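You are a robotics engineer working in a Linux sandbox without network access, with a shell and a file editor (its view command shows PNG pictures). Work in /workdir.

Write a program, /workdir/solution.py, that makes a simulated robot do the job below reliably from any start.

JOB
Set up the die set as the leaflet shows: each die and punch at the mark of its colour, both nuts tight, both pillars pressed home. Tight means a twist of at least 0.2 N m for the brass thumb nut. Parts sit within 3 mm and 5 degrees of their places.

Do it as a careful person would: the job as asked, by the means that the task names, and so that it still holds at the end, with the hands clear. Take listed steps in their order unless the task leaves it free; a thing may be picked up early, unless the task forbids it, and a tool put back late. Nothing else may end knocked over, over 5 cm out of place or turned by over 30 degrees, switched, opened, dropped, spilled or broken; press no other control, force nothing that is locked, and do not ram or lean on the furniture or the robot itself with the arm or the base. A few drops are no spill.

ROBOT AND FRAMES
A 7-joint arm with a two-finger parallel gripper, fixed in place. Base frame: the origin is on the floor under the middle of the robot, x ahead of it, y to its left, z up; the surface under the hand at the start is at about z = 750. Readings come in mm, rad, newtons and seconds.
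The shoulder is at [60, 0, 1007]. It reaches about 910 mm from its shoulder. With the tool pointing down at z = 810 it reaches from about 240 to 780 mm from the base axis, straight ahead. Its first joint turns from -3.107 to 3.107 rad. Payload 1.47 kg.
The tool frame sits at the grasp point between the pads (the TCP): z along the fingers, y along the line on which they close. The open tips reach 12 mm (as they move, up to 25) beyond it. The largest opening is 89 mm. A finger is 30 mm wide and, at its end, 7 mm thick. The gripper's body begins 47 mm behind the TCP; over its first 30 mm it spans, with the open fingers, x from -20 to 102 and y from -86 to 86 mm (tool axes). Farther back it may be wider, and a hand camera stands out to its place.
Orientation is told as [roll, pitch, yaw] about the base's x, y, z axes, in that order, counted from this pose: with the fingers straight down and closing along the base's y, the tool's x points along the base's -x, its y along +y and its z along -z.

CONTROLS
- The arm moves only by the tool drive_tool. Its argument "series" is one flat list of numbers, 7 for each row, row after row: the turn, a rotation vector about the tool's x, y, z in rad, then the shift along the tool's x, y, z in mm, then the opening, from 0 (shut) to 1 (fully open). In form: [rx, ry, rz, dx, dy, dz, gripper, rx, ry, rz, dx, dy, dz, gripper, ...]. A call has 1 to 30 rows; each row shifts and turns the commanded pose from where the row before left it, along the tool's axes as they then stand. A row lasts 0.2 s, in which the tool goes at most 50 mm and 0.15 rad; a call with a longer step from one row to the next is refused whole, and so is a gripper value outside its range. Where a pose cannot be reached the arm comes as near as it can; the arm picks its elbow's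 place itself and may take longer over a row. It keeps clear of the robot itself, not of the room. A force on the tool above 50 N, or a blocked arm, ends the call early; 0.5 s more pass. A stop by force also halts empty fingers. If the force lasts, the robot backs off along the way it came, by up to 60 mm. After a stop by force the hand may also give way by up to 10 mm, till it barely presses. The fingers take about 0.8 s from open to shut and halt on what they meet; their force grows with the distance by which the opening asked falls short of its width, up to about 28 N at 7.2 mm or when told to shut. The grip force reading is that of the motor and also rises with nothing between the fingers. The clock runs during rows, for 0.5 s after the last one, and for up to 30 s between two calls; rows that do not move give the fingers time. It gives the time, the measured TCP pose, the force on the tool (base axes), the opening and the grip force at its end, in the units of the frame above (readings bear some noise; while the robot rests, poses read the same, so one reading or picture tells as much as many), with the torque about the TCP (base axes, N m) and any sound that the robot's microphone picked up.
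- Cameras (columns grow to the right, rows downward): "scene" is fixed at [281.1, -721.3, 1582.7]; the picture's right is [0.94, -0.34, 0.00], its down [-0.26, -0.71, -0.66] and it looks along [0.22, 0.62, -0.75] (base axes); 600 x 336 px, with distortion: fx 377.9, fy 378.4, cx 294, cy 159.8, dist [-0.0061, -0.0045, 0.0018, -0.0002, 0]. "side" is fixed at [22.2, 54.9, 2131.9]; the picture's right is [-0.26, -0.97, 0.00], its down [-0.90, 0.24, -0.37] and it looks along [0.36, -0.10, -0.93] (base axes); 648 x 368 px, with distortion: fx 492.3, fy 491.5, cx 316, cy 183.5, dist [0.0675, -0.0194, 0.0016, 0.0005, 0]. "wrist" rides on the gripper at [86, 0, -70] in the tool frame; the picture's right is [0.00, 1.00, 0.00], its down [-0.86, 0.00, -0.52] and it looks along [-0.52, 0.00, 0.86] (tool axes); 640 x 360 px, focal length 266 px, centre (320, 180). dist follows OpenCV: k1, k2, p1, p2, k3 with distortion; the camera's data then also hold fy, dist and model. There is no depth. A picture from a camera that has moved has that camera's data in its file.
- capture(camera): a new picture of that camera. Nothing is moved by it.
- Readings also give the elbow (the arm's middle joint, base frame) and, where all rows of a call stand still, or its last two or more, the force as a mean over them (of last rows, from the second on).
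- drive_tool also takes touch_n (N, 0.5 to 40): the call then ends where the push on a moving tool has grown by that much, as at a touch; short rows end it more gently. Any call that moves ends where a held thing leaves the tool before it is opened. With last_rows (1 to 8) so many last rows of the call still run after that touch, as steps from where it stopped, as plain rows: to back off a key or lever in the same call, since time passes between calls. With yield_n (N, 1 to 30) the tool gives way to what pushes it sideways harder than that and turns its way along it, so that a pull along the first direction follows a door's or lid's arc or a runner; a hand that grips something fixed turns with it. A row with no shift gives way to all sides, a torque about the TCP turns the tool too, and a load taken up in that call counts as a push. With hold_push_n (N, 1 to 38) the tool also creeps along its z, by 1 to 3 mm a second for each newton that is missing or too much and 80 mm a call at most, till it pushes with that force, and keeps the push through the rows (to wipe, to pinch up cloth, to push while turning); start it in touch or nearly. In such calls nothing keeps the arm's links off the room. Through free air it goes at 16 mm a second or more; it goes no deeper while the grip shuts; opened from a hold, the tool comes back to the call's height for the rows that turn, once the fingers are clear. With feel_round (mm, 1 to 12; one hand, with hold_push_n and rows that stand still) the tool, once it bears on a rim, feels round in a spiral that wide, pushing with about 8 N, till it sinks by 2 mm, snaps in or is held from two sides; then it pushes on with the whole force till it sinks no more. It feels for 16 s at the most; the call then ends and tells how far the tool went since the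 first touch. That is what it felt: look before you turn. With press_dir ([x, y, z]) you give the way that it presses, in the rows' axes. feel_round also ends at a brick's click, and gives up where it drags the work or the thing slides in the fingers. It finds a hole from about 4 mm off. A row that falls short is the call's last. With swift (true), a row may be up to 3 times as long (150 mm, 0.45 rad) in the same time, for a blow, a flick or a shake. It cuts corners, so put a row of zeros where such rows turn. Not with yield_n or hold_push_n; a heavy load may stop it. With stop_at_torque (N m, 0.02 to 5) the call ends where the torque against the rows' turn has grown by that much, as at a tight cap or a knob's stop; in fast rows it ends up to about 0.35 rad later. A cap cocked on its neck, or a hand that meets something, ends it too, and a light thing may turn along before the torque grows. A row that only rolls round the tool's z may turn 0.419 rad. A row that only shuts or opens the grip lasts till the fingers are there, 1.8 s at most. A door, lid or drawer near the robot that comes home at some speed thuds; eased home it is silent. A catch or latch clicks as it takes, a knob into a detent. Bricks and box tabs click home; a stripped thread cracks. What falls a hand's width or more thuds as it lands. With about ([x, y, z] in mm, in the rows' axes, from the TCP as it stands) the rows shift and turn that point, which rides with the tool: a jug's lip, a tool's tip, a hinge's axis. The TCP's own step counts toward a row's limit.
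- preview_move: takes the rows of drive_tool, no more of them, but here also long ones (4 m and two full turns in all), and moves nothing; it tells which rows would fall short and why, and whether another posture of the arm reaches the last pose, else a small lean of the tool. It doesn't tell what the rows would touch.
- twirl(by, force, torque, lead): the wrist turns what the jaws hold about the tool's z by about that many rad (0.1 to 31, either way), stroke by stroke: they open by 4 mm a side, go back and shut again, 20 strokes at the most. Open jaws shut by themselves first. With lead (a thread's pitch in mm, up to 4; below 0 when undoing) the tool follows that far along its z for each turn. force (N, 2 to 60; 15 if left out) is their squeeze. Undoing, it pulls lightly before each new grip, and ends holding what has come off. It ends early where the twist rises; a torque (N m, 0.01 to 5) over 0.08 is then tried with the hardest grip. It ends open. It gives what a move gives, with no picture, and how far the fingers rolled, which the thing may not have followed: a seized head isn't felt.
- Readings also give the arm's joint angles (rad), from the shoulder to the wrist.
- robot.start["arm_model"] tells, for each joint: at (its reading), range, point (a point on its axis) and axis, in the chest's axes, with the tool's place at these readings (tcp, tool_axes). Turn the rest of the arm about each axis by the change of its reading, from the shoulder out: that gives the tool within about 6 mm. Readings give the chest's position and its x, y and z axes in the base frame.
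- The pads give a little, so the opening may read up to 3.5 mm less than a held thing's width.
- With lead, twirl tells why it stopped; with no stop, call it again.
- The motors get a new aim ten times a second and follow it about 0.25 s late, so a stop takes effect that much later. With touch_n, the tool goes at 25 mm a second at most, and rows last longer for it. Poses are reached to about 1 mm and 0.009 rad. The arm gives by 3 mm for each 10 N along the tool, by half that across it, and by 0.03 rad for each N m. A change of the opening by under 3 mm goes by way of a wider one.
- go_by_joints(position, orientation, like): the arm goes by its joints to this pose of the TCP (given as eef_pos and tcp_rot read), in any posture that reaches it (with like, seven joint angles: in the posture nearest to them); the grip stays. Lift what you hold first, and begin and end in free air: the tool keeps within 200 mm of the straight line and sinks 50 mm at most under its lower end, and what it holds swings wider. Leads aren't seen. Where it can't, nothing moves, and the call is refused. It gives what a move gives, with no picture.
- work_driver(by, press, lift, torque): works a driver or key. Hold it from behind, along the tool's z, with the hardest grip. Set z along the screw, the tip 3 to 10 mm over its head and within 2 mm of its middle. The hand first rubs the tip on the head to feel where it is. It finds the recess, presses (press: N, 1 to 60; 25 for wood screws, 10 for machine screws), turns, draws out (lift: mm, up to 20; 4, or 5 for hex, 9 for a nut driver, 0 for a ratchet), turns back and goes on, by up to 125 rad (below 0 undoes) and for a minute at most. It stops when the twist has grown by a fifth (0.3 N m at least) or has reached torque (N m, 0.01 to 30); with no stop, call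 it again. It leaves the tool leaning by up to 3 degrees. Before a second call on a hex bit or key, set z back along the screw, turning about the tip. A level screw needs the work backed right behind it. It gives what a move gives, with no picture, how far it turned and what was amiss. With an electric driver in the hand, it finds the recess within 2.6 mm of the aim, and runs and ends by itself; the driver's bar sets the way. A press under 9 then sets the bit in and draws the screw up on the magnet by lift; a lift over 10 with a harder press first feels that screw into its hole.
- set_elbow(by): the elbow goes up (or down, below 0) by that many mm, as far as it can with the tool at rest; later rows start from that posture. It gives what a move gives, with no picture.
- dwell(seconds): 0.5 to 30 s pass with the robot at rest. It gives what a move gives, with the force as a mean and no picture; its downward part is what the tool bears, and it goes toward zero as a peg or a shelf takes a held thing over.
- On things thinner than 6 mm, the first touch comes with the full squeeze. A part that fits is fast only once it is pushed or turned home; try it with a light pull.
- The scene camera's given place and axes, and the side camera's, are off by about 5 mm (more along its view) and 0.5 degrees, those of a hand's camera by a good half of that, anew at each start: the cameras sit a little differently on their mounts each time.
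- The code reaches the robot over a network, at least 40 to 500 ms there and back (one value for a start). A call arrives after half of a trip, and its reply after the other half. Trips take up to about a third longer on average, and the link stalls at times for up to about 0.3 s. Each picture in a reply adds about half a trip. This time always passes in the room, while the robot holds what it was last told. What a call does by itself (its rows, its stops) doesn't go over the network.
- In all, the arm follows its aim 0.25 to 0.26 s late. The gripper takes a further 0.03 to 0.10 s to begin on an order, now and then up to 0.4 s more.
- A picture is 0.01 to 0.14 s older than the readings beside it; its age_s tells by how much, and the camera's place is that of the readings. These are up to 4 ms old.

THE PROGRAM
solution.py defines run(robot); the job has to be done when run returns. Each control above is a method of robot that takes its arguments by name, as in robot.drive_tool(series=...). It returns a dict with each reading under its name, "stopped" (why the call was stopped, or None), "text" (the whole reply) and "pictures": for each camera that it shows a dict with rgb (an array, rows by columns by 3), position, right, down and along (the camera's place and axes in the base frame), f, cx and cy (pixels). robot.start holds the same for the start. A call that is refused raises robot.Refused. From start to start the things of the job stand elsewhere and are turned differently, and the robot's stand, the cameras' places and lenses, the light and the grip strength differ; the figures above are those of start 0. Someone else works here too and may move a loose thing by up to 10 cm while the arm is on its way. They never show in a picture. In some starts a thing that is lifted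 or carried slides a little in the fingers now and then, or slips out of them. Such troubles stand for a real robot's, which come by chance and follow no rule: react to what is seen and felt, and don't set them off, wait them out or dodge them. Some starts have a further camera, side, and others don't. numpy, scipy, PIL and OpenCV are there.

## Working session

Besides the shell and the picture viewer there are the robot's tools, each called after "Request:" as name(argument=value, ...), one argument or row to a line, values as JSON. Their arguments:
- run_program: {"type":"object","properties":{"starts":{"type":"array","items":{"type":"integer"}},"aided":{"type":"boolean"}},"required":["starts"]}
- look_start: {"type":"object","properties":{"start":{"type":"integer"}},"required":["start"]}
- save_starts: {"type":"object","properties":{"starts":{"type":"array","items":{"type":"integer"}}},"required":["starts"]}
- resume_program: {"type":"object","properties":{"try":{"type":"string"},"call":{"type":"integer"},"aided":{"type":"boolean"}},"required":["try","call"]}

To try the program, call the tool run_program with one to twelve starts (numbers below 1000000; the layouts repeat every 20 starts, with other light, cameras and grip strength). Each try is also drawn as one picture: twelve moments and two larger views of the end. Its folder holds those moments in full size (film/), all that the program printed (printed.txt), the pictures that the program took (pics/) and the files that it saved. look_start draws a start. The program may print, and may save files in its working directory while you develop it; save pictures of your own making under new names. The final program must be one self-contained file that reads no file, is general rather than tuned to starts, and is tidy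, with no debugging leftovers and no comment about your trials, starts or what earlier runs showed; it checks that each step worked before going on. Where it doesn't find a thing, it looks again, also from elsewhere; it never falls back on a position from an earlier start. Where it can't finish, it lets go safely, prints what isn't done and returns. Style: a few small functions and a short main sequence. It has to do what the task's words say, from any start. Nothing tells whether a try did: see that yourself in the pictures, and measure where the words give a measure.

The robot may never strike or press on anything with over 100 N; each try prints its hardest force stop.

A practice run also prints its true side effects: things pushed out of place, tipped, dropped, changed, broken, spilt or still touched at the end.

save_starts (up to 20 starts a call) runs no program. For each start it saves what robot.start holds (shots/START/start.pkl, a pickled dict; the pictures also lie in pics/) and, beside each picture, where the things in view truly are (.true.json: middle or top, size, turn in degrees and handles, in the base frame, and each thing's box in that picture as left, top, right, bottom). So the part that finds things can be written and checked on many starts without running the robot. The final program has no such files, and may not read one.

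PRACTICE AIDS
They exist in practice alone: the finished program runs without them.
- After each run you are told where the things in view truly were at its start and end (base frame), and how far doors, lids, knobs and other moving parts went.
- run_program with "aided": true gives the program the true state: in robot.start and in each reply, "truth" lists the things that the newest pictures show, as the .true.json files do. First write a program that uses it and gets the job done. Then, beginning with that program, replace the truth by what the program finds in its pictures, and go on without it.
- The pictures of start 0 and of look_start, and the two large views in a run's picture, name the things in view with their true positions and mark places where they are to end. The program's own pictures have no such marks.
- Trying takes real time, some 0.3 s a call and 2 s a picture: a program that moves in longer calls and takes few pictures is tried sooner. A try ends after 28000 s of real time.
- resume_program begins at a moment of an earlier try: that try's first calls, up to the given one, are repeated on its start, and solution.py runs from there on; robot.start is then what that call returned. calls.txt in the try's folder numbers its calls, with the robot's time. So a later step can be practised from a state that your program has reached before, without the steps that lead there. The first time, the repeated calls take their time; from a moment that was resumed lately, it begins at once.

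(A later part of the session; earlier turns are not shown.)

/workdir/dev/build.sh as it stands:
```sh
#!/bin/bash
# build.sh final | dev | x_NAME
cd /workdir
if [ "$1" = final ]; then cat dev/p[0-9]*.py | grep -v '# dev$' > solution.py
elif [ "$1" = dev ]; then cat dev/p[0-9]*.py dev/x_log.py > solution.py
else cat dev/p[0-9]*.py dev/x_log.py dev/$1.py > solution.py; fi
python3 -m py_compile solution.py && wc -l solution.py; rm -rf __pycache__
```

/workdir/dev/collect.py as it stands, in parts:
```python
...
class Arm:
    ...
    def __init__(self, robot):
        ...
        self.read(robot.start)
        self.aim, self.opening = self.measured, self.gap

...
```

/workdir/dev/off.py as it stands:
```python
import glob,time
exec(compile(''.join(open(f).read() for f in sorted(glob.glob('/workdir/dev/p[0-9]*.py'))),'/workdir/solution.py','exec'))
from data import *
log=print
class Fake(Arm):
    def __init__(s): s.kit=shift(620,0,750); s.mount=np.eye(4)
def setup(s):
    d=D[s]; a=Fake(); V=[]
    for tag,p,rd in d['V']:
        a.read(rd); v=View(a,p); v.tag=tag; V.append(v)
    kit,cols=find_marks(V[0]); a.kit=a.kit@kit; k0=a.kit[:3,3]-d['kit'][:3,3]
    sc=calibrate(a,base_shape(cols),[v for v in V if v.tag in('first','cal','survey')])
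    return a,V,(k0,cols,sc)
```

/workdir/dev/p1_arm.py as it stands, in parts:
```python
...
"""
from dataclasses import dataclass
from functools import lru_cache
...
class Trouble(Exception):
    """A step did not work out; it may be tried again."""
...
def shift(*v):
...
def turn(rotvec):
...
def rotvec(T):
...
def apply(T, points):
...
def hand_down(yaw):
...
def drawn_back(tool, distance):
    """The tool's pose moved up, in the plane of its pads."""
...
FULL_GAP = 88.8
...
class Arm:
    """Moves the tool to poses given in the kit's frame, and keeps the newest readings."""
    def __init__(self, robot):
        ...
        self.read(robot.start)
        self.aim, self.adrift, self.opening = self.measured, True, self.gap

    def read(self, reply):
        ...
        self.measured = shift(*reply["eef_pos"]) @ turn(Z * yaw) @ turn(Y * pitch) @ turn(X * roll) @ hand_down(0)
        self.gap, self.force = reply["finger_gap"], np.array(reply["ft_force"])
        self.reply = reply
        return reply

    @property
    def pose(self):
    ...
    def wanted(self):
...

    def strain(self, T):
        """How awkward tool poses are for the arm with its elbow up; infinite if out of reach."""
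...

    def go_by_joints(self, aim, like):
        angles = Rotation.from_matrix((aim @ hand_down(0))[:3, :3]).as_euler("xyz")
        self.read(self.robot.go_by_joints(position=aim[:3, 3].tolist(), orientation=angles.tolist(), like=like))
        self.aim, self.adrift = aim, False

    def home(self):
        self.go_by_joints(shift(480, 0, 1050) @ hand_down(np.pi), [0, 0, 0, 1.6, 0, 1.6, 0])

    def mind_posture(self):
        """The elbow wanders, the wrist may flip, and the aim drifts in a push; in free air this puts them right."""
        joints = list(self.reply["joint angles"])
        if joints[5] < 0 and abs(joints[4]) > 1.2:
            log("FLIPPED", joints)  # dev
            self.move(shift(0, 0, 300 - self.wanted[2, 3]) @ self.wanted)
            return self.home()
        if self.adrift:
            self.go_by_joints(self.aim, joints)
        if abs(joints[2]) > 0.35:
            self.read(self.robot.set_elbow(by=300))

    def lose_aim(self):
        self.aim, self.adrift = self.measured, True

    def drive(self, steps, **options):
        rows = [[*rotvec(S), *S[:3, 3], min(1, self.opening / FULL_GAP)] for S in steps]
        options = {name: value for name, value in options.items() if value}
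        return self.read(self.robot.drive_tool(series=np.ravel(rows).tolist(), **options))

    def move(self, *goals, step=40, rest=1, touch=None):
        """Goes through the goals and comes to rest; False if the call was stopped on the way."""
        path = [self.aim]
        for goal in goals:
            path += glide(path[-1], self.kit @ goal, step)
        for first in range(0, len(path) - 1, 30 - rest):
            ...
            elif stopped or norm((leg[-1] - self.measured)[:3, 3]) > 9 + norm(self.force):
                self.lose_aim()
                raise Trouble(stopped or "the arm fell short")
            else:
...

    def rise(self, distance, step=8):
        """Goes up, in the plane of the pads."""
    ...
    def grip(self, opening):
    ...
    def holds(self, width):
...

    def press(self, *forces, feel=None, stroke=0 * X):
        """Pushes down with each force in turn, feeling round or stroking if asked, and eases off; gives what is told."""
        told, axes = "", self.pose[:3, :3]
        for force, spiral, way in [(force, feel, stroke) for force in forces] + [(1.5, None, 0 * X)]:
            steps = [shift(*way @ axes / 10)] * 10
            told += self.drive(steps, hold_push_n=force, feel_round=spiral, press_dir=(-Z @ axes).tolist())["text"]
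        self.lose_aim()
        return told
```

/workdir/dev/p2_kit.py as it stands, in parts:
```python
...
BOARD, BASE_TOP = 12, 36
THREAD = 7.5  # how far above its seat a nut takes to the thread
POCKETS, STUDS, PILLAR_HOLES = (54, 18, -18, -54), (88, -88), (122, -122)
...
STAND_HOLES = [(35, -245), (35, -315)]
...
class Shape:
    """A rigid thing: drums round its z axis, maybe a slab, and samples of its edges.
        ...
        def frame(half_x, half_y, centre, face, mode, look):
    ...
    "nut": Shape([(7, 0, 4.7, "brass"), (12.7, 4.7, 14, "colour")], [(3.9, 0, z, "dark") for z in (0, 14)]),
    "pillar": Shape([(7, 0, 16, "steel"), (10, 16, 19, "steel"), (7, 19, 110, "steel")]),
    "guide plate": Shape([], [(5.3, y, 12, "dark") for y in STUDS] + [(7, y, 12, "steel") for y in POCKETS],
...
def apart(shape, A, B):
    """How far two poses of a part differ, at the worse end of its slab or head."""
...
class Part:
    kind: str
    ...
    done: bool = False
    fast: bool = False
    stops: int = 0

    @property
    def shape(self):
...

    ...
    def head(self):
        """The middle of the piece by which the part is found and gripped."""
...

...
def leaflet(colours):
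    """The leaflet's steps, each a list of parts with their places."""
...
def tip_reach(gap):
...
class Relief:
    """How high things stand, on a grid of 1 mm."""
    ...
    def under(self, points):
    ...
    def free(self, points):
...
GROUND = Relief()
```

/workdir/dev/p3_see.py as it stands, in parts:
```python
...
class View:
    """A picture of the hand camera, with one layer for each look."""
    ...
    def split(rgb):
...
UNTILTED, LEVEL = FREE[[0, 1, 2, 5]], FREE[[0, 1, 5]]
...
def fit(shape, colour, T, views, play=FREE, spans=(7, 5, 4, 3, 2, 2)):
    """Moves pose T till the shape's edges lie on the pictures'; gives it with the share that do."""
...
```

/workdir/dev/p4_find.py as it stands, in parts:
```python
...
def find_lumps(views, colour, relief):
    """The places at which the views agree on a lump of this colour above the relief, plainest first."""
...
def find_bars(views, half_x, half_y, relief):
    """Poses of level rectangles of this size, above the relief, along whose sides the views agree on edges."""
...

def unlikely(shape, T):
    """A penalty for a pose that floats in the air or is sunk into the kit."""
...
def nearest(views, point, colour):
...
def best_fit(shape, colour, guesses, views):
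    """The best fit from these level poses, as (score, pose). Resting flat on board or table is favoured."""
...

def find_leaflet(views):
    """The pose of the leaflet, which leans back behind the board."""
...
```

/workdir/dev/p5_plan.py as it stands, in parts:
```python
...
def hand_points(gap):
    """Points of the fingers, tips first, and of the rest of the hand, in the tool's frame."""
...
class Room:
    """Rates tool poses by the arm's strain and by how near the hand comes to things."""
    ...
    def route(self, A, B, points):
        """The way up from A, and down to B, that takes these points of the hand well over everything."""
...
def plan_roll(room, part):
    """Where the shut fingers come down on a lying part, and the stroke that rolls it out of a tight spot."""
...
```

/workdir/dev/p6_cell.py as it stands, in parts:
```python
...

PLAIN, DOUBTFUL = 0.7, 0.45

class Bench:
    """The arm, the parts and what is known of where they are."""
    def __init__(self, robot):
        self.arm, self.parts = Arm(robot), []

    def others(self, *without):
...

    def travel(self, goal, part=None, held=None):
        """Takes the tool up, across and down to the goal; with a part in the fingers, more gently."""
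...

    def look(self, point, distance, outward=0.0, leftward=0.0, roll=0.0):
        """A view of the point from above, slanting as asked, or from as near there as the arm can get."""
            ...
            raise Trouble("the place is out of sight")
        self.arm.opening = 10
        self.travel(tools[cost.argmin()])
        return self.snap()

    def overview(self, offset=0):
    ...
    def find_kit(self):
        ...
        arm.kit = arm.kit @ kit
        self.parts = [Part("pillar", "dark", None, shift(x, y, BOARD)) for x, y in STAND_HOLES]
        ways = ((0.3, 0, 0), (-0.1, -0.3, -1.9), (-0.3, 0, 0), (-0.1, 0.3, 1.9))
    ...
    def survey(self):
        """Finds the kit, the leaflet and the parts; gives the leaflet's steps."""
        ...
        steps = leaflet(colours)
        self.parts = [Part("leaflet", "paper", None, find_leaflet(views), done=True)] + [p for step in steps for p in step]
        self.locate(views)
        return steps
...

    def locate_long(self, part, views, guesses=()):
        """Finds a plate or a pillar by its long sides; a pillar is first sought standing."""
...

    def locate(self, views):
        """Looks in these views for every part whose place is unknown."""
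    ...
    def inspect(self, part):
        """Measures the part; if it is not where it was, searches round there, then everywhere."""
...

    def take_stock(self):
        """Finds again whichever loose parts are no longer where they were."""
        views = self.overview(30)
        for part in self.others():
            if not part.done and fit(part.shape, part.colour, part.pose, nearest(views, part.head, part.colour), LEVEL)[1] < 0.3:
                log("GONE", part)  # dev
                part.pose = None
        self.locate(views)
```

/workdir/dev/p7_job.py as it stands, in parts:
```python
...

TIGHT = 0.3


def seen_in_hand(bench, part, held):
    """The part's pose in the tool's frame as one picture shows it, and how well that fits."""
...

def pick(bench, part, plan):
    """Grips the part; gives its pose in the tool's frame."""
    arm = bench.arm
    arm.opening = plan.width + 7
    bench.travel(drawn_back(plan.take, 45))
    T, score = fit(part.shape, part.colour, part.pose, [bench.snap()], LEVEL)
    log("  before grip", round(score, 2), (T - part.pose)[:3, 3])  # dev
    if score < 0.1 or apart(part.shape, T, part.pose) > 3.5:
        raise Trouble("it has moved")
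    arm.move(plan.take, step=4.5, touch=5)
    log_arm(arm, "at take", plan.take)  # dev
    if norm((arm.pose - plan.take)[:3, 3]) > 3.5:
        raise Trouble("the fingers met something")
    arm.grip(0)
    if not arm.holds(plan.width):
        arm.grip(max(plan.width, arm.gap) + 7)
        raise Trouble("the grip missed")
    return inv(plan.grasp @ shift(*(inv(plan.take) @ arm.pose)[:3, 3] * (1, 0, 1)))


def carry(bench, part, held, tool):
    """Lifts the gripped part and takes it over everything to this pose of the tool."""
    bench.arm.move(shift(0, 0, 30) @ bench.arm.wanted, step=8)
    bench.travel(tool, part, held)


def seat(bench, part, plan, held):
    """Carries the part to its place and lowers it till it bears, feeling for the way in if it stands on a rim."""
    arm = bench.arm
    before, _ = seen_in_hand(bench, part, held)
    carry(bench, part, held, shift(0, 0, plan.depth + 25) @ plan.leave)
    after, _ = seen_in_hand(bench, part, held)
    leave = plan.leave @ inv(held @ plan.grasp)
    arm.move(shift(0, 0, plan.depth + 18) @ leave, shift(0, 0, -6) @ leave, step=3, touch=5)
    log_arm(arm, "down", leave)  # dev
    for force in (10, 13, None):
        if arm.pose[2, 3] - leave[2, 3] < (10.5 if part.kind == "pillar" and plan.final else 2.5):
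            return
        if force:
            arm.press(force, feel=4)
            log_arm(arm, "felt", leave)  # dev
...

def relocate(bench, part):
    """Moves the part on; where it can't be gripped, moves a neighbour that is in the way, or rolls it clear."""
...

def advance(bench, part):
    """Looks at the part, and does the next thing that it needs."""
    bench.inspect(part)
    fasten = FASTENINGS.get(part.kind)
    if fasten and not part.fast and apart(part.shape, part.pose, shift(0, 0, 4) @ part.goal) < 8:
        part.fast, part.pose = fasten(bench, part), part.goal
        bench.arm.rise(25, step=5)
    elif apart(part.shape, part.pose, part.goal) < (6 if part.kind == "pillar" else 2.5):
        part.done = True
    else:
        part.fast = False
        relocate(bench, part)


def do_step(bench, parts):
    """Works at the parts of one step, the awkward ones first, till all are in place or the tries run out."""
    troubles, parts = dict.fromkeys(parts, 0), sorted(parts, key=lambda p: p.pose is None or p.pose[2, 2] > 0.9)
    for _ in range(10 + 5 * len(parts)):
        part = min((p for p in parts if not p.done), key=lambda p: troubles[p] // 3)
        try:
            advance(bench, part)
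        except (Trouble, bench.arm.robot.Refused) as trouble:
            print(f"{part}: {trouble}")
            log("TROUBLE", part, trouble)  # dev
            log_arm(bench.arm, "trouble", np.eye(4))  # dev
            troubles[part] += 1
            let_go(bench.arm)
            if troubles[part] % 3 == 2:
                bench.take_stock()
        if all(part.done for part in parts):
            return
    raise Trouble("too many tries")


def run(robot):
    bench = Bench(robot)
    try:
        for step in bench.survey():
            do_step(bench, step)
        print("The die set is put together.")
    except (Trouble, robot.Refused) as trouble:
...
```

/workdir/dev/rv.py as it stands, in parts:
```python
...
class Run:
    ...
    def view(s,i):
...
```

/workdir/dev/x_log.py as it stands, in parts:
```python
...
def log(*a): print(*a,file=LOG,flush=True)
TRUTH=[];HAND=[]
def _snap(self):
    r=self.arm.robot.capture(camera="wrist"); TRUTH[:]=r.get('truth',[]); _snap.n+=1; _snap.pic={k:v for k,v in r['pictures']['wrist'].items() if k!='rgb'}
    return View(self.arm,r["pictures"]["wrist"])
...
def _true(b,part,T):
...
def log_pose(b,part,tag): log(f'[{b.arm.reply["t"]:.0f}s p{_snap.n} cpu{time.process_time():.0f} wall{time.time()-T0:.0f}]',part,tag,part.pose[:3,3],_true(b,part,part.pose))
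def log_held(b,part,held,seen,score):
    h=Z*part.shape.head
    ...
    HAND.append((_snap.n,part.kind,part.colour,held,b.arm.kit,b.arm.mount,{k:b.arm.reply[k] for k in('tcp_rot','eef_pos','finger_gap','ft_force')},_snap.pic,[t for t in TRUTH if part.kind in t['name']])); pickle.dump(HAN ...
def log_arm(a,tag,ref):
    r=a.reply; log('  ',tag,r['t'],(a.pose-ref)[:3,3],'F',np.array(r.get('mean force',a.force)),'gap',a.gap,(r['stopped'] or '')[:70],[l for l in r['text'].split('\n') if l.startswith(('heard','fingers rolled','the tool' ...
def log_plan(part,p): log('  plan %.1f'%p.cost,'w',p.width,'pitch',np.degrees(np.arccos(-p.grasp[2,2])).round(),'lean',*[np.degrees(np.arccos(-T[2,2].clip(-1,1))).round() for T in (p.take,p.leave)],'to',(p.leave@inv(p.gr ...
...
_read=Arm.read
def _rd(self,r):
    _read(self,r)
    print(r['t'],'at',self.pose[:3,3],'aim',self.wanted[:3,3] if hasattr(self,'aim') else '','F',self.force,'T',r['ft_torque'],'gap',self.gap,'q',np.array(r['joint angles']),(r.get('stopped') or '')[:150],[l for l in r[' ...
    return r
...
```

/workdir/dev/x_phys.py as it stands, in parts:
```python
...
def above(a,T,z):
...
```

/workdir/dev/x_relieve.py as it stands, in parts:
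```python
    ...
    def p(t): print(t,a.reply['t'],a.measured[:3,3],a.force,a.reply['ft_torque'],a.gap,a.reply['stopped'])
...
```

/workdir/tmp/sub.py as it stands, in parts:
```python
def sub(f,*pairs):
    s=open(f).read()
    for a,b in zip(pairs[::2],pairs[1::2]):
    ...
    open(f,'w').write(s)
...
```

```bash
cd /workdir && cp -r dev tmp/dev_bak18 && python3 - <<'E'
exec(open('tmp/sub.py').read())
f='dev/p1_arm.py'
sub(f,'from dataclasses import dataclass','from contextlib import suppress\nfrom dataclasses import dataclass',
"        self.aim, self.adrift, self.opening = self.measured, True, self.gap","        self.aim, self.opening = self.measured, self.gap",
'''        self.gap, self.force = reply["finger_gap"], np.array(reply["ft_force"])
        self.reply = reply
        return reply
''','''        self.gap, self.force, self.joints = reply["finger_gap"], reply["ft_force"], list(reply["joint angles"])
        self.reply = reply  # dev
        return reply

    def call(self, control, **arguments):
        try:
            return self.read(getattr(self.robot, control)(**{k: v for k, v in arguments.items() if v is not None}))
        except self.robot.Refused as refusal:
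            raise Trouble(refusal) from None
''')
cut(f,'    def go_by_joints(self','    def move(self','''    def go_by_joints(self, aim, like):
        angles = Rotation.from_matrix((aim @ hand_down(0))[:3, :3]).as_euler("xyz")
        self.call("go_by_joints", position=aim[:3, 3].tolist(), orientation=angles.tolist(), like=like)
        self.aim = aim

    def home(self):
        self.go_by_joints(shift(480, 0, 1050) @ hand_down(np.pi), [0, 0, 0, 1.6, 0, 1.6, 0])

    def true_up(self, tolerance=0):
        """Rows are relative, so their small errors add up; this commands the pose afresh."""
        if norm((self.aim - self.measured)[:3, 3]) >= tolerance:
            with suppress(Trouble):
                self.go_by_joints(self.aim, self.joints)

    def relax(self):
        """Aims at where the tool is, so that it pushes on nothing."""
        self.aim = self.measured
        self.true_up()

    def mind_posture(self):
        """The elbow wanders and the wrist may flip; in free air this puts them right."""
        if self.joints[5] < 0 and abs(self.joints[4]) > 1.2:
            log("FLIPPED", self.joints)  # dev
            self.move(shift(0, 0, 300 - self.wanted[2, 3]) @ self.wanted)
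            self.home()
        elif abs(self.joints[2]) > 0.35:
            self.call("set_elbow", by=300)

    def drive(self, steps, **options):
        rows = [[*rotvec(S), *S[:3, 3], min(1, self.opening / FULL_GAP)] for S in steps]
        return self.call("drive_tool", series=np.ravel(rows).tolist(), **options)

''')
sub(f,"                self.lose_aim()\n","                self.relax()\n")
cut(f,'    def press(self',None,'''    def press(self, *forces, feel=None, stroke=0 * X):
        """Pushes down with each force in turn, feeling round or stroking if asked, and relaxes; gives what is told."""
        axes = self.pose[:3, :3]
        steps, down = [shift(*stroke @ axes / 10)] * 10, (-Z @ axes).tolist()
        told = [self.drive(steps, hold_push_n=force, feel_round=feel, press_dir=down)["text"] for force in forces]
        self.relax()
        return " ".join(told)
''')

f='dev/p2_kit.py'
sub(f,'''Shape([(7, 0, 16, "steel"), (10, 16, 19, "steel"), (7, 19, 110, "steel")])''','''Shape([(7, 0, 16, "steel"), (10, 16, 19, "steel"), (4.7, 109, 110, "steel"), (7, 19, 104, "steel")])''',
"    fast: bool = False\n    stops: int = 0\n","    stops: int = 0\n    troubles: int = 0\n",
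"THREAD = 7.5","PILLAR_LENGTH, PILLAR_FOOT = 110, 16\nTHREAD = 7.5")

f='dev/p4_find.py'
sub(f,'def unlikely(shape','''def on_foot(spot):
    """The pose of a pillar that stands at this spot: on the board or the table, or in a hole up to its collar."""
    floor = GROUND.under(np.array(spot))
    return shift(*spot[:2], floor - PILLAR_FOOT * (floor > BOARD))


def unlikely(shape''')

f='dev/p6_cell.py'
cut(f,'    def travel(self','    def look(self','''    def travel(self, goal, opening, part=None, held=None, tolerance=0):
        """Takes the tool up, across and down to the goal; with a part in the fingers, more gently."""
        arm, load = self.arm, [apply(held, part.shape.points[::3])] if part else []
        points = np.vstack([*hand_points(round(max(arm.gap, opening))), *load])
        up, down = Room(arm, self.others(part)).route(arm.wanted, goal, points)
        arm.move(*up, down[0], step=25 if part else 40)
        arm.mind_posture()
        arm.opening = opening
        if not arm.move(*down, goal, step=20, touch=12 if part else None):
            raise Trouble("it met something on the way down")
        arm.true_up(tolerance)

    def snap(self):
        return View(self.arm, self.arm.call("capture", camera="wrist")["pictures"]["wrist"])

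''')
sub(f,'''        self.arm.opening = 10
        self.travel(tools[cost.argmin()])
''','''        self.travel(tools[cost.argmin()], 10, tolerance=3)
''','[Part("pillar", "dark", None, shift(x, y, BOARD)) for x, y in STAND_HOLES]','[Part("pillar", "dark", None, on_foot(hole)) for hole in STAND_HOLES]')
cut(f,'    def locate_long(self','    def locate(self','''    def locate_plate(self, part, views, guesses=()):
        """The pose of a plate, found by its long sides."""
        bars = find_bars(views, *part.shape.slab[:2], Relief(self.others(part)))
        score, T = best_of(part.shape, [*guesses, *(T @ shift(0, 0, -12) for T in bars)], views)
        log("  bar", part, round(score, 2))  # dev
        return T if score > DOUBTFUL else None

    def locate_pillar(self, part, views, guesses=()):
        """The pose of a pillar: where it is guessed, in a free hole, or else standing or lying anywhere."""
        relief = Relief(self.others(part))
        holes = [on_foot(h) for h in STAND_HOLES + [(0, y) for y in PILLAR_HOLES] if relief.free(np.array([*h, 100]))]
        score, T = best_of(part.shape, [*guesses, *holes], views)
        if score < FAIR:
            standing = map(on_foot, find_lumps(views, "dark", relief))
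            lying = [B @ turn(X * side * np.pi / 2) @ shift(0, 0, -55) for B in find_bars(views, 7, 55, relief) for side in (1, -1)]
            score, T = best_of(part.shape, [T, *standing, *lying], views)
        log("  bar", part, round(score, 2))  # dev
        if T[2, 2] > 0.99 and score > DOUBTFUL:
            return on_foot(apply(T, part.shape.head * Z)[0])
        return T if score > FAIR else None

    def locate_long(self, part, views, guesses=()):
        return (self.locate_plate if part.shape.slab else self.locate_pillar)(part, views, guesses)

''')
sub(f,'PLAIN, DOUBTFUL = 0.7, 0.45','PLAIN, FAIR, DOUBTFUL = 0.7, 0.55, 0.45  # shares of a shape\'s edges that a fit must explain')
cut(f,'    def take_stock(self',None,'''    def take_stock(self):
        """Finds again the loose parts that are no longer where they were, and doubts such placed ones."""
        views = self.overview(30)
        for part in self.others(self.leaflet):
            covered = Relief(self.others(part)).under(part.head) > part.head[2]
            if not (part.done and covered) and not still_there(part, views):
                log("GONE", part)  # dev
                part.pose, part.done = part.pose if part.done else None, False
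        self.locate(views)
''')
sub(f,'''        self.parts = [Part("leaflet", "paper", None, find_leaflet(views), done=True)] + [p for step in steps for p in step]
''','''        self.leaflet.pose = find_leaflet(views)
        self.parts = [self.leaflet] + [part for step in steps for part in step]
''',"self.arm, self.parts = Arm(robot), []",'self.arm, self.parts, self.leaflet = Arm(robot), [], Part("leaflet", "paper", None, done=True)')
sub('dev/p4_find.py','def find_leaflet(views','''def best_of(shape, guesses, views):
    """The best fit of a long steel part from poses that may lie far apart."""
    return max((best_fit(shape, "dark", [T], views) for T in guesses), key=lambda f: f[0], default=(0, np.eye(4)))


def still_there(part, views):
    return fit(part.shape, part.colour, part.pose, nearest(views, part.head, part.colour), LEVEL)[1] > 0.3


def find_leaflet(views''')

f='dev/p7_job.py'
cut(f,'def seen_in_hand','def relocate','''def pick(bench, part, plan):
    """Grips the part; gives its pose in the tool's frame."""
    arm = bench.arm
    bench.travel(drawn_back(plan.take, 40), plan.width + 7)
    arm.move(plan.take, step=4.5, touch=5)
    log_arm(arm, "at take", plan.take)  # dev
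    if norm((arm.pose - plan.take)[:3, 3]) > 3.5:
        raise Trouble("the fingers met something")
    arm.grip(0)
    if not arm.holds(plan.width):
        arm.grip(max(plan.width, arm.gap) + 7)
        raise Trouble("the grip missed")
    return inv(plan.grasp @ shift(*(inv(plan.take) @ arm.pose)[:3, 3] * (1, 0, 1)))


def carry(bench, part, held, tool):
    """Lifts the gripped part and takes it over everything to this pose of the tool."""
    bench.arm.move(shift(0, 0, 30) @ bench.arm.wanted, step=8)
    bench.travel(tool, 0, part, held)


def seat(bench, part, plan, held):
    """Carries the part to its place and lowers it till it bears, feeling for the way in if it stands on a rim."""
    def proud():
        return arm.pose[2, 3] - leave[2, 3] - PRESS_FIT * (part.kind == "pillar" and plan.final)
    arm, leave = bench.arm, plan.leave @ inv(held @ plan.grasp)
    carry(bench, part, held, shift(0, 0, plan.depth + 18) @ leave)
    log_held(bench, part, held)  # dev
    arm.move(shift(0, 0, -6) @ leave, step=3, touch=5)
    log_arm(arm, "down", leave)  # dev
    for force, feel, tolerance in ((6, None, 1), (10, 4, 2), (13, 4, 2.5)):
        if proud() > tolerance:
            arm.press(force, feel=feel)
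            log_arm(arm, "felt" if feel else "pushed", leave)  # dev
    if proud() > max(2.5, plan.depth - 8):
        raise Trouble("it would not go in")
    arm.relax()


def transfer(bench, part, plan):
    """Carries out a plan. A part that can't be seated is put back where it was."""
    arm = bench.arm
    log_plan(part, plan)  # dev
    held = pick(bench, part, plan)
    try:
        seat(bench, part, plan, held)
        part.stops += not plan.final
    except Trouble:
        if arm.holds(plan.width):
            carry(bench, part, held, shift(0, 0, 40) @ plan.take)
            arm.move(plan.take, step=3, touch=5)
        raise
    finally:
        part.pose = arm.pose @ held
    arm.grip(plan.width + 5)
    arm.rise(30, step=5)


def let_go(arm):
    """Sets down whatever the fingers hold and takes them away."""
    if arm.gap > arm.opening + 5:
        arm.move(shift(0, 0, 20 - arm.wanted[2, 3]) @ arm.wanted, step=3, touch=4)
        arm.grip(arm.gap + 6)
    arm.rise(40, step=6)


def come_down_on(bench, part, height, gap):
    """Brings the fingers, pointing straight down, over the part's place; gives the pose with their tips at that height."""
    tools = np.array([part.goal @ shift(0, 0, height + tip_reach(gap)) @ hand_down(yaw) for yaw in np.radians(range(0, 360, 10))])
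    tool = tools[np.argmin(np.minimum(bench.arm.strain(tools), 9) - 0.1 * tools[:, 0, 0])]
    bench.travel(drawn_back(tool, 30), gap)
    return tool


def tighten(bench, nut):
    """Twirls the nut down its stud till it takes the torque, with the fingers clear of the guide plate's rings."""
    arm, height = bench.arm, nut.pose[2, 3] - nut.goal[2, 3]
    tool = come_down_on(bench, nut, 7, 32)
    for _ in range(7):
        height = max(2.5, height)
        arm.move(drawn_back(tool, height), step=4)
        stopped = arm.call("twirl", by=25, lead=1.25, torque=TIGHT)["stopped"]
        arm.opening = arm.gap
        log_arm(arm, "twirl", tool)  # dev
        arm.relax()
        tight = stopped and "torque asked for" in stopped and arm.pose[2, 3] > tool[2, 3] - 2
        if tight:
            break
        height += 1 if stopped else -3
    arm.rise(25, step=5)
    nut.pose = nut.goal
    bench.inspect(nut)
    return tight and apart(nut.shape, nut.pose, nut.goal) < 2.5


def press_home(bench, pillar):
    """Presses on the pillar's top with shut fingers; it is home if it snapped in or stands that low."""
    arm, tool = bench.arm, come_down_on(bench, pillar, PILLAR_LENGTH, 0)
    arm.move(drawn_back(tool, -4), step=3, touch=4)
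    heard = arm.press(14, 19, 24)
    proud = arm.pose[2, 3] - tool[2, 3]
    log_arm(arm, "pressed " + str("snap" in heard), tool)  # dev
    arm.rise(25, step=5)
    return abs(proud) < (2.5 if "snap" in heard else 1)


FASTENINGS = {"nut": tighten, "pillar": press_home}


def roll(bench, part):
    """Rolls a lying part a little way under the shut fingers."""
    arm = bench.arm
    tool, stroke = plan_roll(Room(arm, bench.others(part)), part)
    bench.travel(drawn_back(tool, 30), 0)
    arm.move(drawn_back(tool, -3), step=2.5, touch=3)
    log_arm(arm, f"roll {stroke}", tool)  # dev
    arm.press(4, stroke=stroke)
    log_arm(arm, "rolled", tool)  # dev
    arm.rise(20, step=5)
    part.pose = shift(*stroke / 2) @ part.pose


''')
sub(f,"TIGHT = 0.3","TIGHT = 0.3  # N m\nPRESS_FIT = 8.5  # how far a pillar stands proud before it is pressed")
cut(f,'def advance(bench',None,'''def advance(bench, part):
    """Looks at the part, and does the next thing that it needs."""
    bench.inspect(part)
    distance = apart(part.shape, part.pose, part.goal)
    if part.kind in FASTENINGS and distance < 11:
        part.done = FASTENINGS[part.kind](bench, part)
        if not part.done:
            raise Trouble("it is not fast")
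    elif distance < 2.5:
        part.done = True
    else:
        relocate(bench, part)


def attempt(bench, part):
    """Advances the part; after a mishap frees the hand, and now and then takes stock."""
    try:
        advance(bench, part)
    except Trouble as trouble:
        print(f"{part}: {trouble}")
        log("TROUBLE", part, trouble)  # dev
        log_arm(bench.arm, "trouble", np.eye(4))  # dev
        part.troubles += 1
        with suppress(Trouble):
            let_go(bench.arm)
            if part.troubles % 3 == 2:
                bench.take_stock()


def assemble(bench, steps):
    """Works at the first unfinished step, its tipped parts first, till all are done or the tries run out."""
    steps = [sorted(step, key=lambda p: p.pose is None or p.pose[2, 2] > 0.9) for step in steps]
    for _ in range(120):
        waiting = next(filter(None, ([part for part in step if not part.done] for step in steps)), None)
        if not waiting or min(part.troubles for part in waiting) >= 9:
            return
        attempt(bench, min(waiting, key=lambda part: part.troubles // 3))


def run(robot):
    bench = Bench(robot)
    try:
        assemble(bench, bench.survey())
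        bench.look(np.array([-60, 0, 0]), 380)
    except Trouble as trouble:
        print(f"Stopped: {trouble}.")
    undone = [str(part) for part in bench.parts if not part.done] if bench.leaflet in bench.parts else ["everything"]
    print("Not done: " + ", ".join(undone) if undone else "The die set is put together.")
''')
f='dev/x_log.py'
cut(f,'def log_held','def log_arm','''def log_held(b,part,held):
    if not HAND: HAND.append((0,0,0,0,b.arm.kit,b.arm.mount,_snap.r,_snap.pic)); pickle.dump(HAND,open('hand.pkl','wb'))
    if TRUTH: b.snap(); log('  in hand gap',b.arm.gap,_true(b,part,b.arm.pose@held))
''')
sub(f,'_snap.n+=1;','_snap.n+=1; _snap.r=dict(eef_pos=r["eef_pos"]); _read(self.arm,r);',"'F',self.force","'F',np.array(self.force)")
E
dev/build.sh dev
```

```text
1275 solution.py
```

```bash
cd /workdir && python3 - <<'E'
exec(open('tmp/sub.py').read())
f='dev/p7_job.py'
sub(f,'''    def proud():
        return arm.pose[2, 3] - leave[2, 3] - PRESS_FIT * (part.kind == "pillar" and plan.final)
    arm, leave = bench.arm, plan.leave @ inv(held @ plan.grasp)
''','''    arm, leave = bench.arm, plan.leave @ inv(held @ plan.grasp)
    proud = PRESS_FIT if part.kind == "pillar" and plan.final else 0
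''',"        if proud() > tolerance:","        if arm.above(leave) > proud + tolerance:",
"    if proud() > max(2.5, plan.depth - 8):","    if arm.above(leave) > max(proud + 2.5, plan.depth - 8):",
"arm.pose[2, 3] > tool[2, 3] - 2","arm.above(tool) > -2",
"proud = arm.pose[2, 3] - tool[2, 3]","proud = arm.above(tool)")
sub('dev/p1_arm.py','''    def strain(self''','''    def above(self, T):
        return self.pose[2, 3] - T[2, 3]

    def strain(self''')
E
dev/build.sh dev
cat > tmp/t21.py <<'E'
import sys,re; sys.path.insert(0,'dev')
from rv import *
for r in sys.argv[1:]:
    R=Run(r); b=Bench.__new__(Bench); b.arm=R.a
    V=[R.view(i) for i in range(21)]
    P=[Part('pillar','dark',None) for _ in range(2)]; b.parts=P
    print(r,[round(best_of(P[0].shape,[on_foot(h)],V)[0],2) for h in STAND_HOLES+[(0,122),(0,-122)]])
    for l in open(f'runs/{r}/log.txt'):
        m=re.match(r'\[(\d+)s.*pillar inspect \[(.*?)\] tilt (\d+)',l)
        if m and int(m[3])<6:
            p=np.array(m[2].split(),float); V=R.views(int(m[1]))
            s,T=best_of(P[0].shape,[on_foot(p)@shift(0,0,8*(p[2]>20))],V)
            print('  ',m[1],p,round(s,2),T[:3,3],T[:2,2]*57,[round(float(best_of(P[0].shape,[on_foot(h)],V)[0]),2) for h in STAND_HOLES+[(0,122),(0,-122)]])
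E
OMP_NUM_THREADS=1 python3 tmp/t21.py 018_start42 018_start47 018_start56
```

```text
1277 solution.py
018_start42 [np.float64(0.67), np.float64(0.63), np.float64(0.25), np.float64(0.22)]
   481 [  35.4 -314.7   12. ] 0.7 [  35.1 -314.6   12. ] [0. 0.] [0.74, 0.69, 0.0, 0.34]
   1407 [  35.5 -244.6   12. ] 0.72 [  35.1 -245.    12. ] [0. 0.] [0.72, 0.0, 0.0, 0.0]
   1444 [   0.6 -121.7   23.5] 0.75 [   0.1 -121.6   28.4] [0.4 0.4] [0.22, 0.2, 0.37, 0.74]
   1482 [  -0.1 -122.4   15.7] 0.71 [  -0.3 -122.    20.6] [0.6 0.8] [0.21, 0.19, 0.0, 0.71]
   1500 [-251.8 -300.1   -4.8] 0.77 [-252.1 -299.6    0. ] [0. 0.] [0.0, 0.0, 0.0, 0.0]
   1544 [  0.2 121.9  24.5] 0.73 [ -0.3 122.   28.4] [-0.8  0.1] [0.0, 0.0, 0.73, 0.53]
   1580 [ -0.4 122.3  16.8] 0.73 [ -0.7 122.8  20.7] [0. 0.] [0.0, 0.0, 0.74, 0.0]
018_start47 [np.float64(0.67), np.float64(0.63), np.float64(0.26), np.float64(0.22)]
   1598 [  35.1 -315.1    6.9] 0.72 [  35.2 -314.8   12. ] [0. 0.] [0.72, 0.72, 0.0, 0.39]
   1642 [  0.2 121.7  25.7] 0.7 [  0.4 121.8  28.4] [0. 0.] [0.0, 0.0, 0.7, 0.2]
   1677 [ -0.  121.9  17.3] 0.68 [ -0.2 121.8  20.2] [0. 0.] [0.0, 0.0, 0.68, 0.3]
   1694 [  35. -245.    8.] 0.74 [  34.9 -245.1   12. ] [0. 0.] [0.74, 0.27, 0.0, 0.46]
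   1734 [   0.2 -122.1   24.4] 0.74 [   0.3 -121.9   28.6] [0. 0.] [0.22, 0.18, 0.57, 0.58]
   1774 [   0.2 -122.5   12. ] 0.7 [  -0.2 -122.6   19.5] [0. 0.] [0.22, 0.17, 0.0, 0.71]
   1799 [  -0.3 -122.7    0. ] 0.68 [  -0.3 -122.5   19.5] [0. 0.] [0.24, 0.24, 0.0, 0.69]
   1903 [   0.1 -122.3    5. ] 0.7 [  -0.3 -122.6   19.8] [0. 0.] [0.23, 0.21, 0.0, 0.7]
   2349 [   1.2 -122.    11. ] 0.58 [   0.  -122.1   15.2] [0.5 1.5] [0.11, 0.18, 0.58, 0.56]
018_start56 [np.float64(0.67), np.float64(0.57), np.float64(0.23), np.float64(0.2)]
   453 [  35.2 -315.1    9.2] 0.68 [  35.1 -315.    12. ] [0. 0.] [0.7, 0.68, 0.0, 0.34]
   510 [  35.1 -245.     8.4] 0.71 [  35.  -245.1   12. ] [0. 0.] [0.71, 0.24, 0.0, 0.31]
   1349 [-249.3 -230.    -4.6] 0.72 [-249.7 -229.9    0. ] [0. 0.] [0.0, 0.0, 0.0, 0.0]
   1390 [  0.8 122.   25.2] 0.69 [  0.8 122.   28.9] [0. 0.] [0.0, 0.0, 0.7, 0.17]
   1424 [  0.6 121.8  17.2] 0.69 [  0.7 121.7  21.5] [0. 0.] [0.0, 0.0, 0.7, 0.19]
   1440 [-251.5 -300.2   -4.4] 0.8 [-251.2 -300.1    0. ] [0. 0.] [0.0, 0.0, 0.0, 0.0]
   1484 [  -0.5 -122.2   24.3] 0.68 [   0.2 -122.2   28. ] [-0.5  0.2] [0.22, 0.19, 0.51, 0.57]
   1522 [  -0.1 -122.3   16.4] 0.67 [  -0.1 -122.2   20.3] [0. 0.] [0.23, 0.2, 0.55, 0.66]
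```

```bash
cd /workdir && python3 - <<'E'
exec(open('tmp/sub.py').read())
f='dev/p6_cell.py'
cut(f,'    def locate_pillar(self','    def locate_long(self','''    def locate_pillar(self, part, views, guesses=()):
        """The pose of a pillar: where it is guessed, else in the stand, else standing or lying anywhere."""
        relief = Relief(self.others(part))

        def standing(spots):
            return [on_foot(spot) for spot in spots if relief.free(np.array([*spot[:2], 100]))]

        def rounds():
            yield guesses, DOUBTFUL
            yield standing(STAND_HOLES), DOUBTFUL
            lying = [T @ turn(X * side * np.pi / 2) @ shift(0, 0, -55) for T in find_bars(views, 7, 55, relief) for side in (1, -1)]
            yield lying + standing([(0, y) for y in PILLAR_HOLES] + find_lumps(views, "dark", relief)), FAIR
        for poses, enough in rounds():
            score, T = best_of(part.shape, poses, views)
            log("  bar", part, round(score, 2))  # dev
            if T[2, 2] > 0.99 and score > enough:
                return on_foot(apply(T, part.shape.head * Z)[0])
            if score > FAIR:
                return T

''')
E
dev/build.sh dev
```

```text
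1283 solution.py
```

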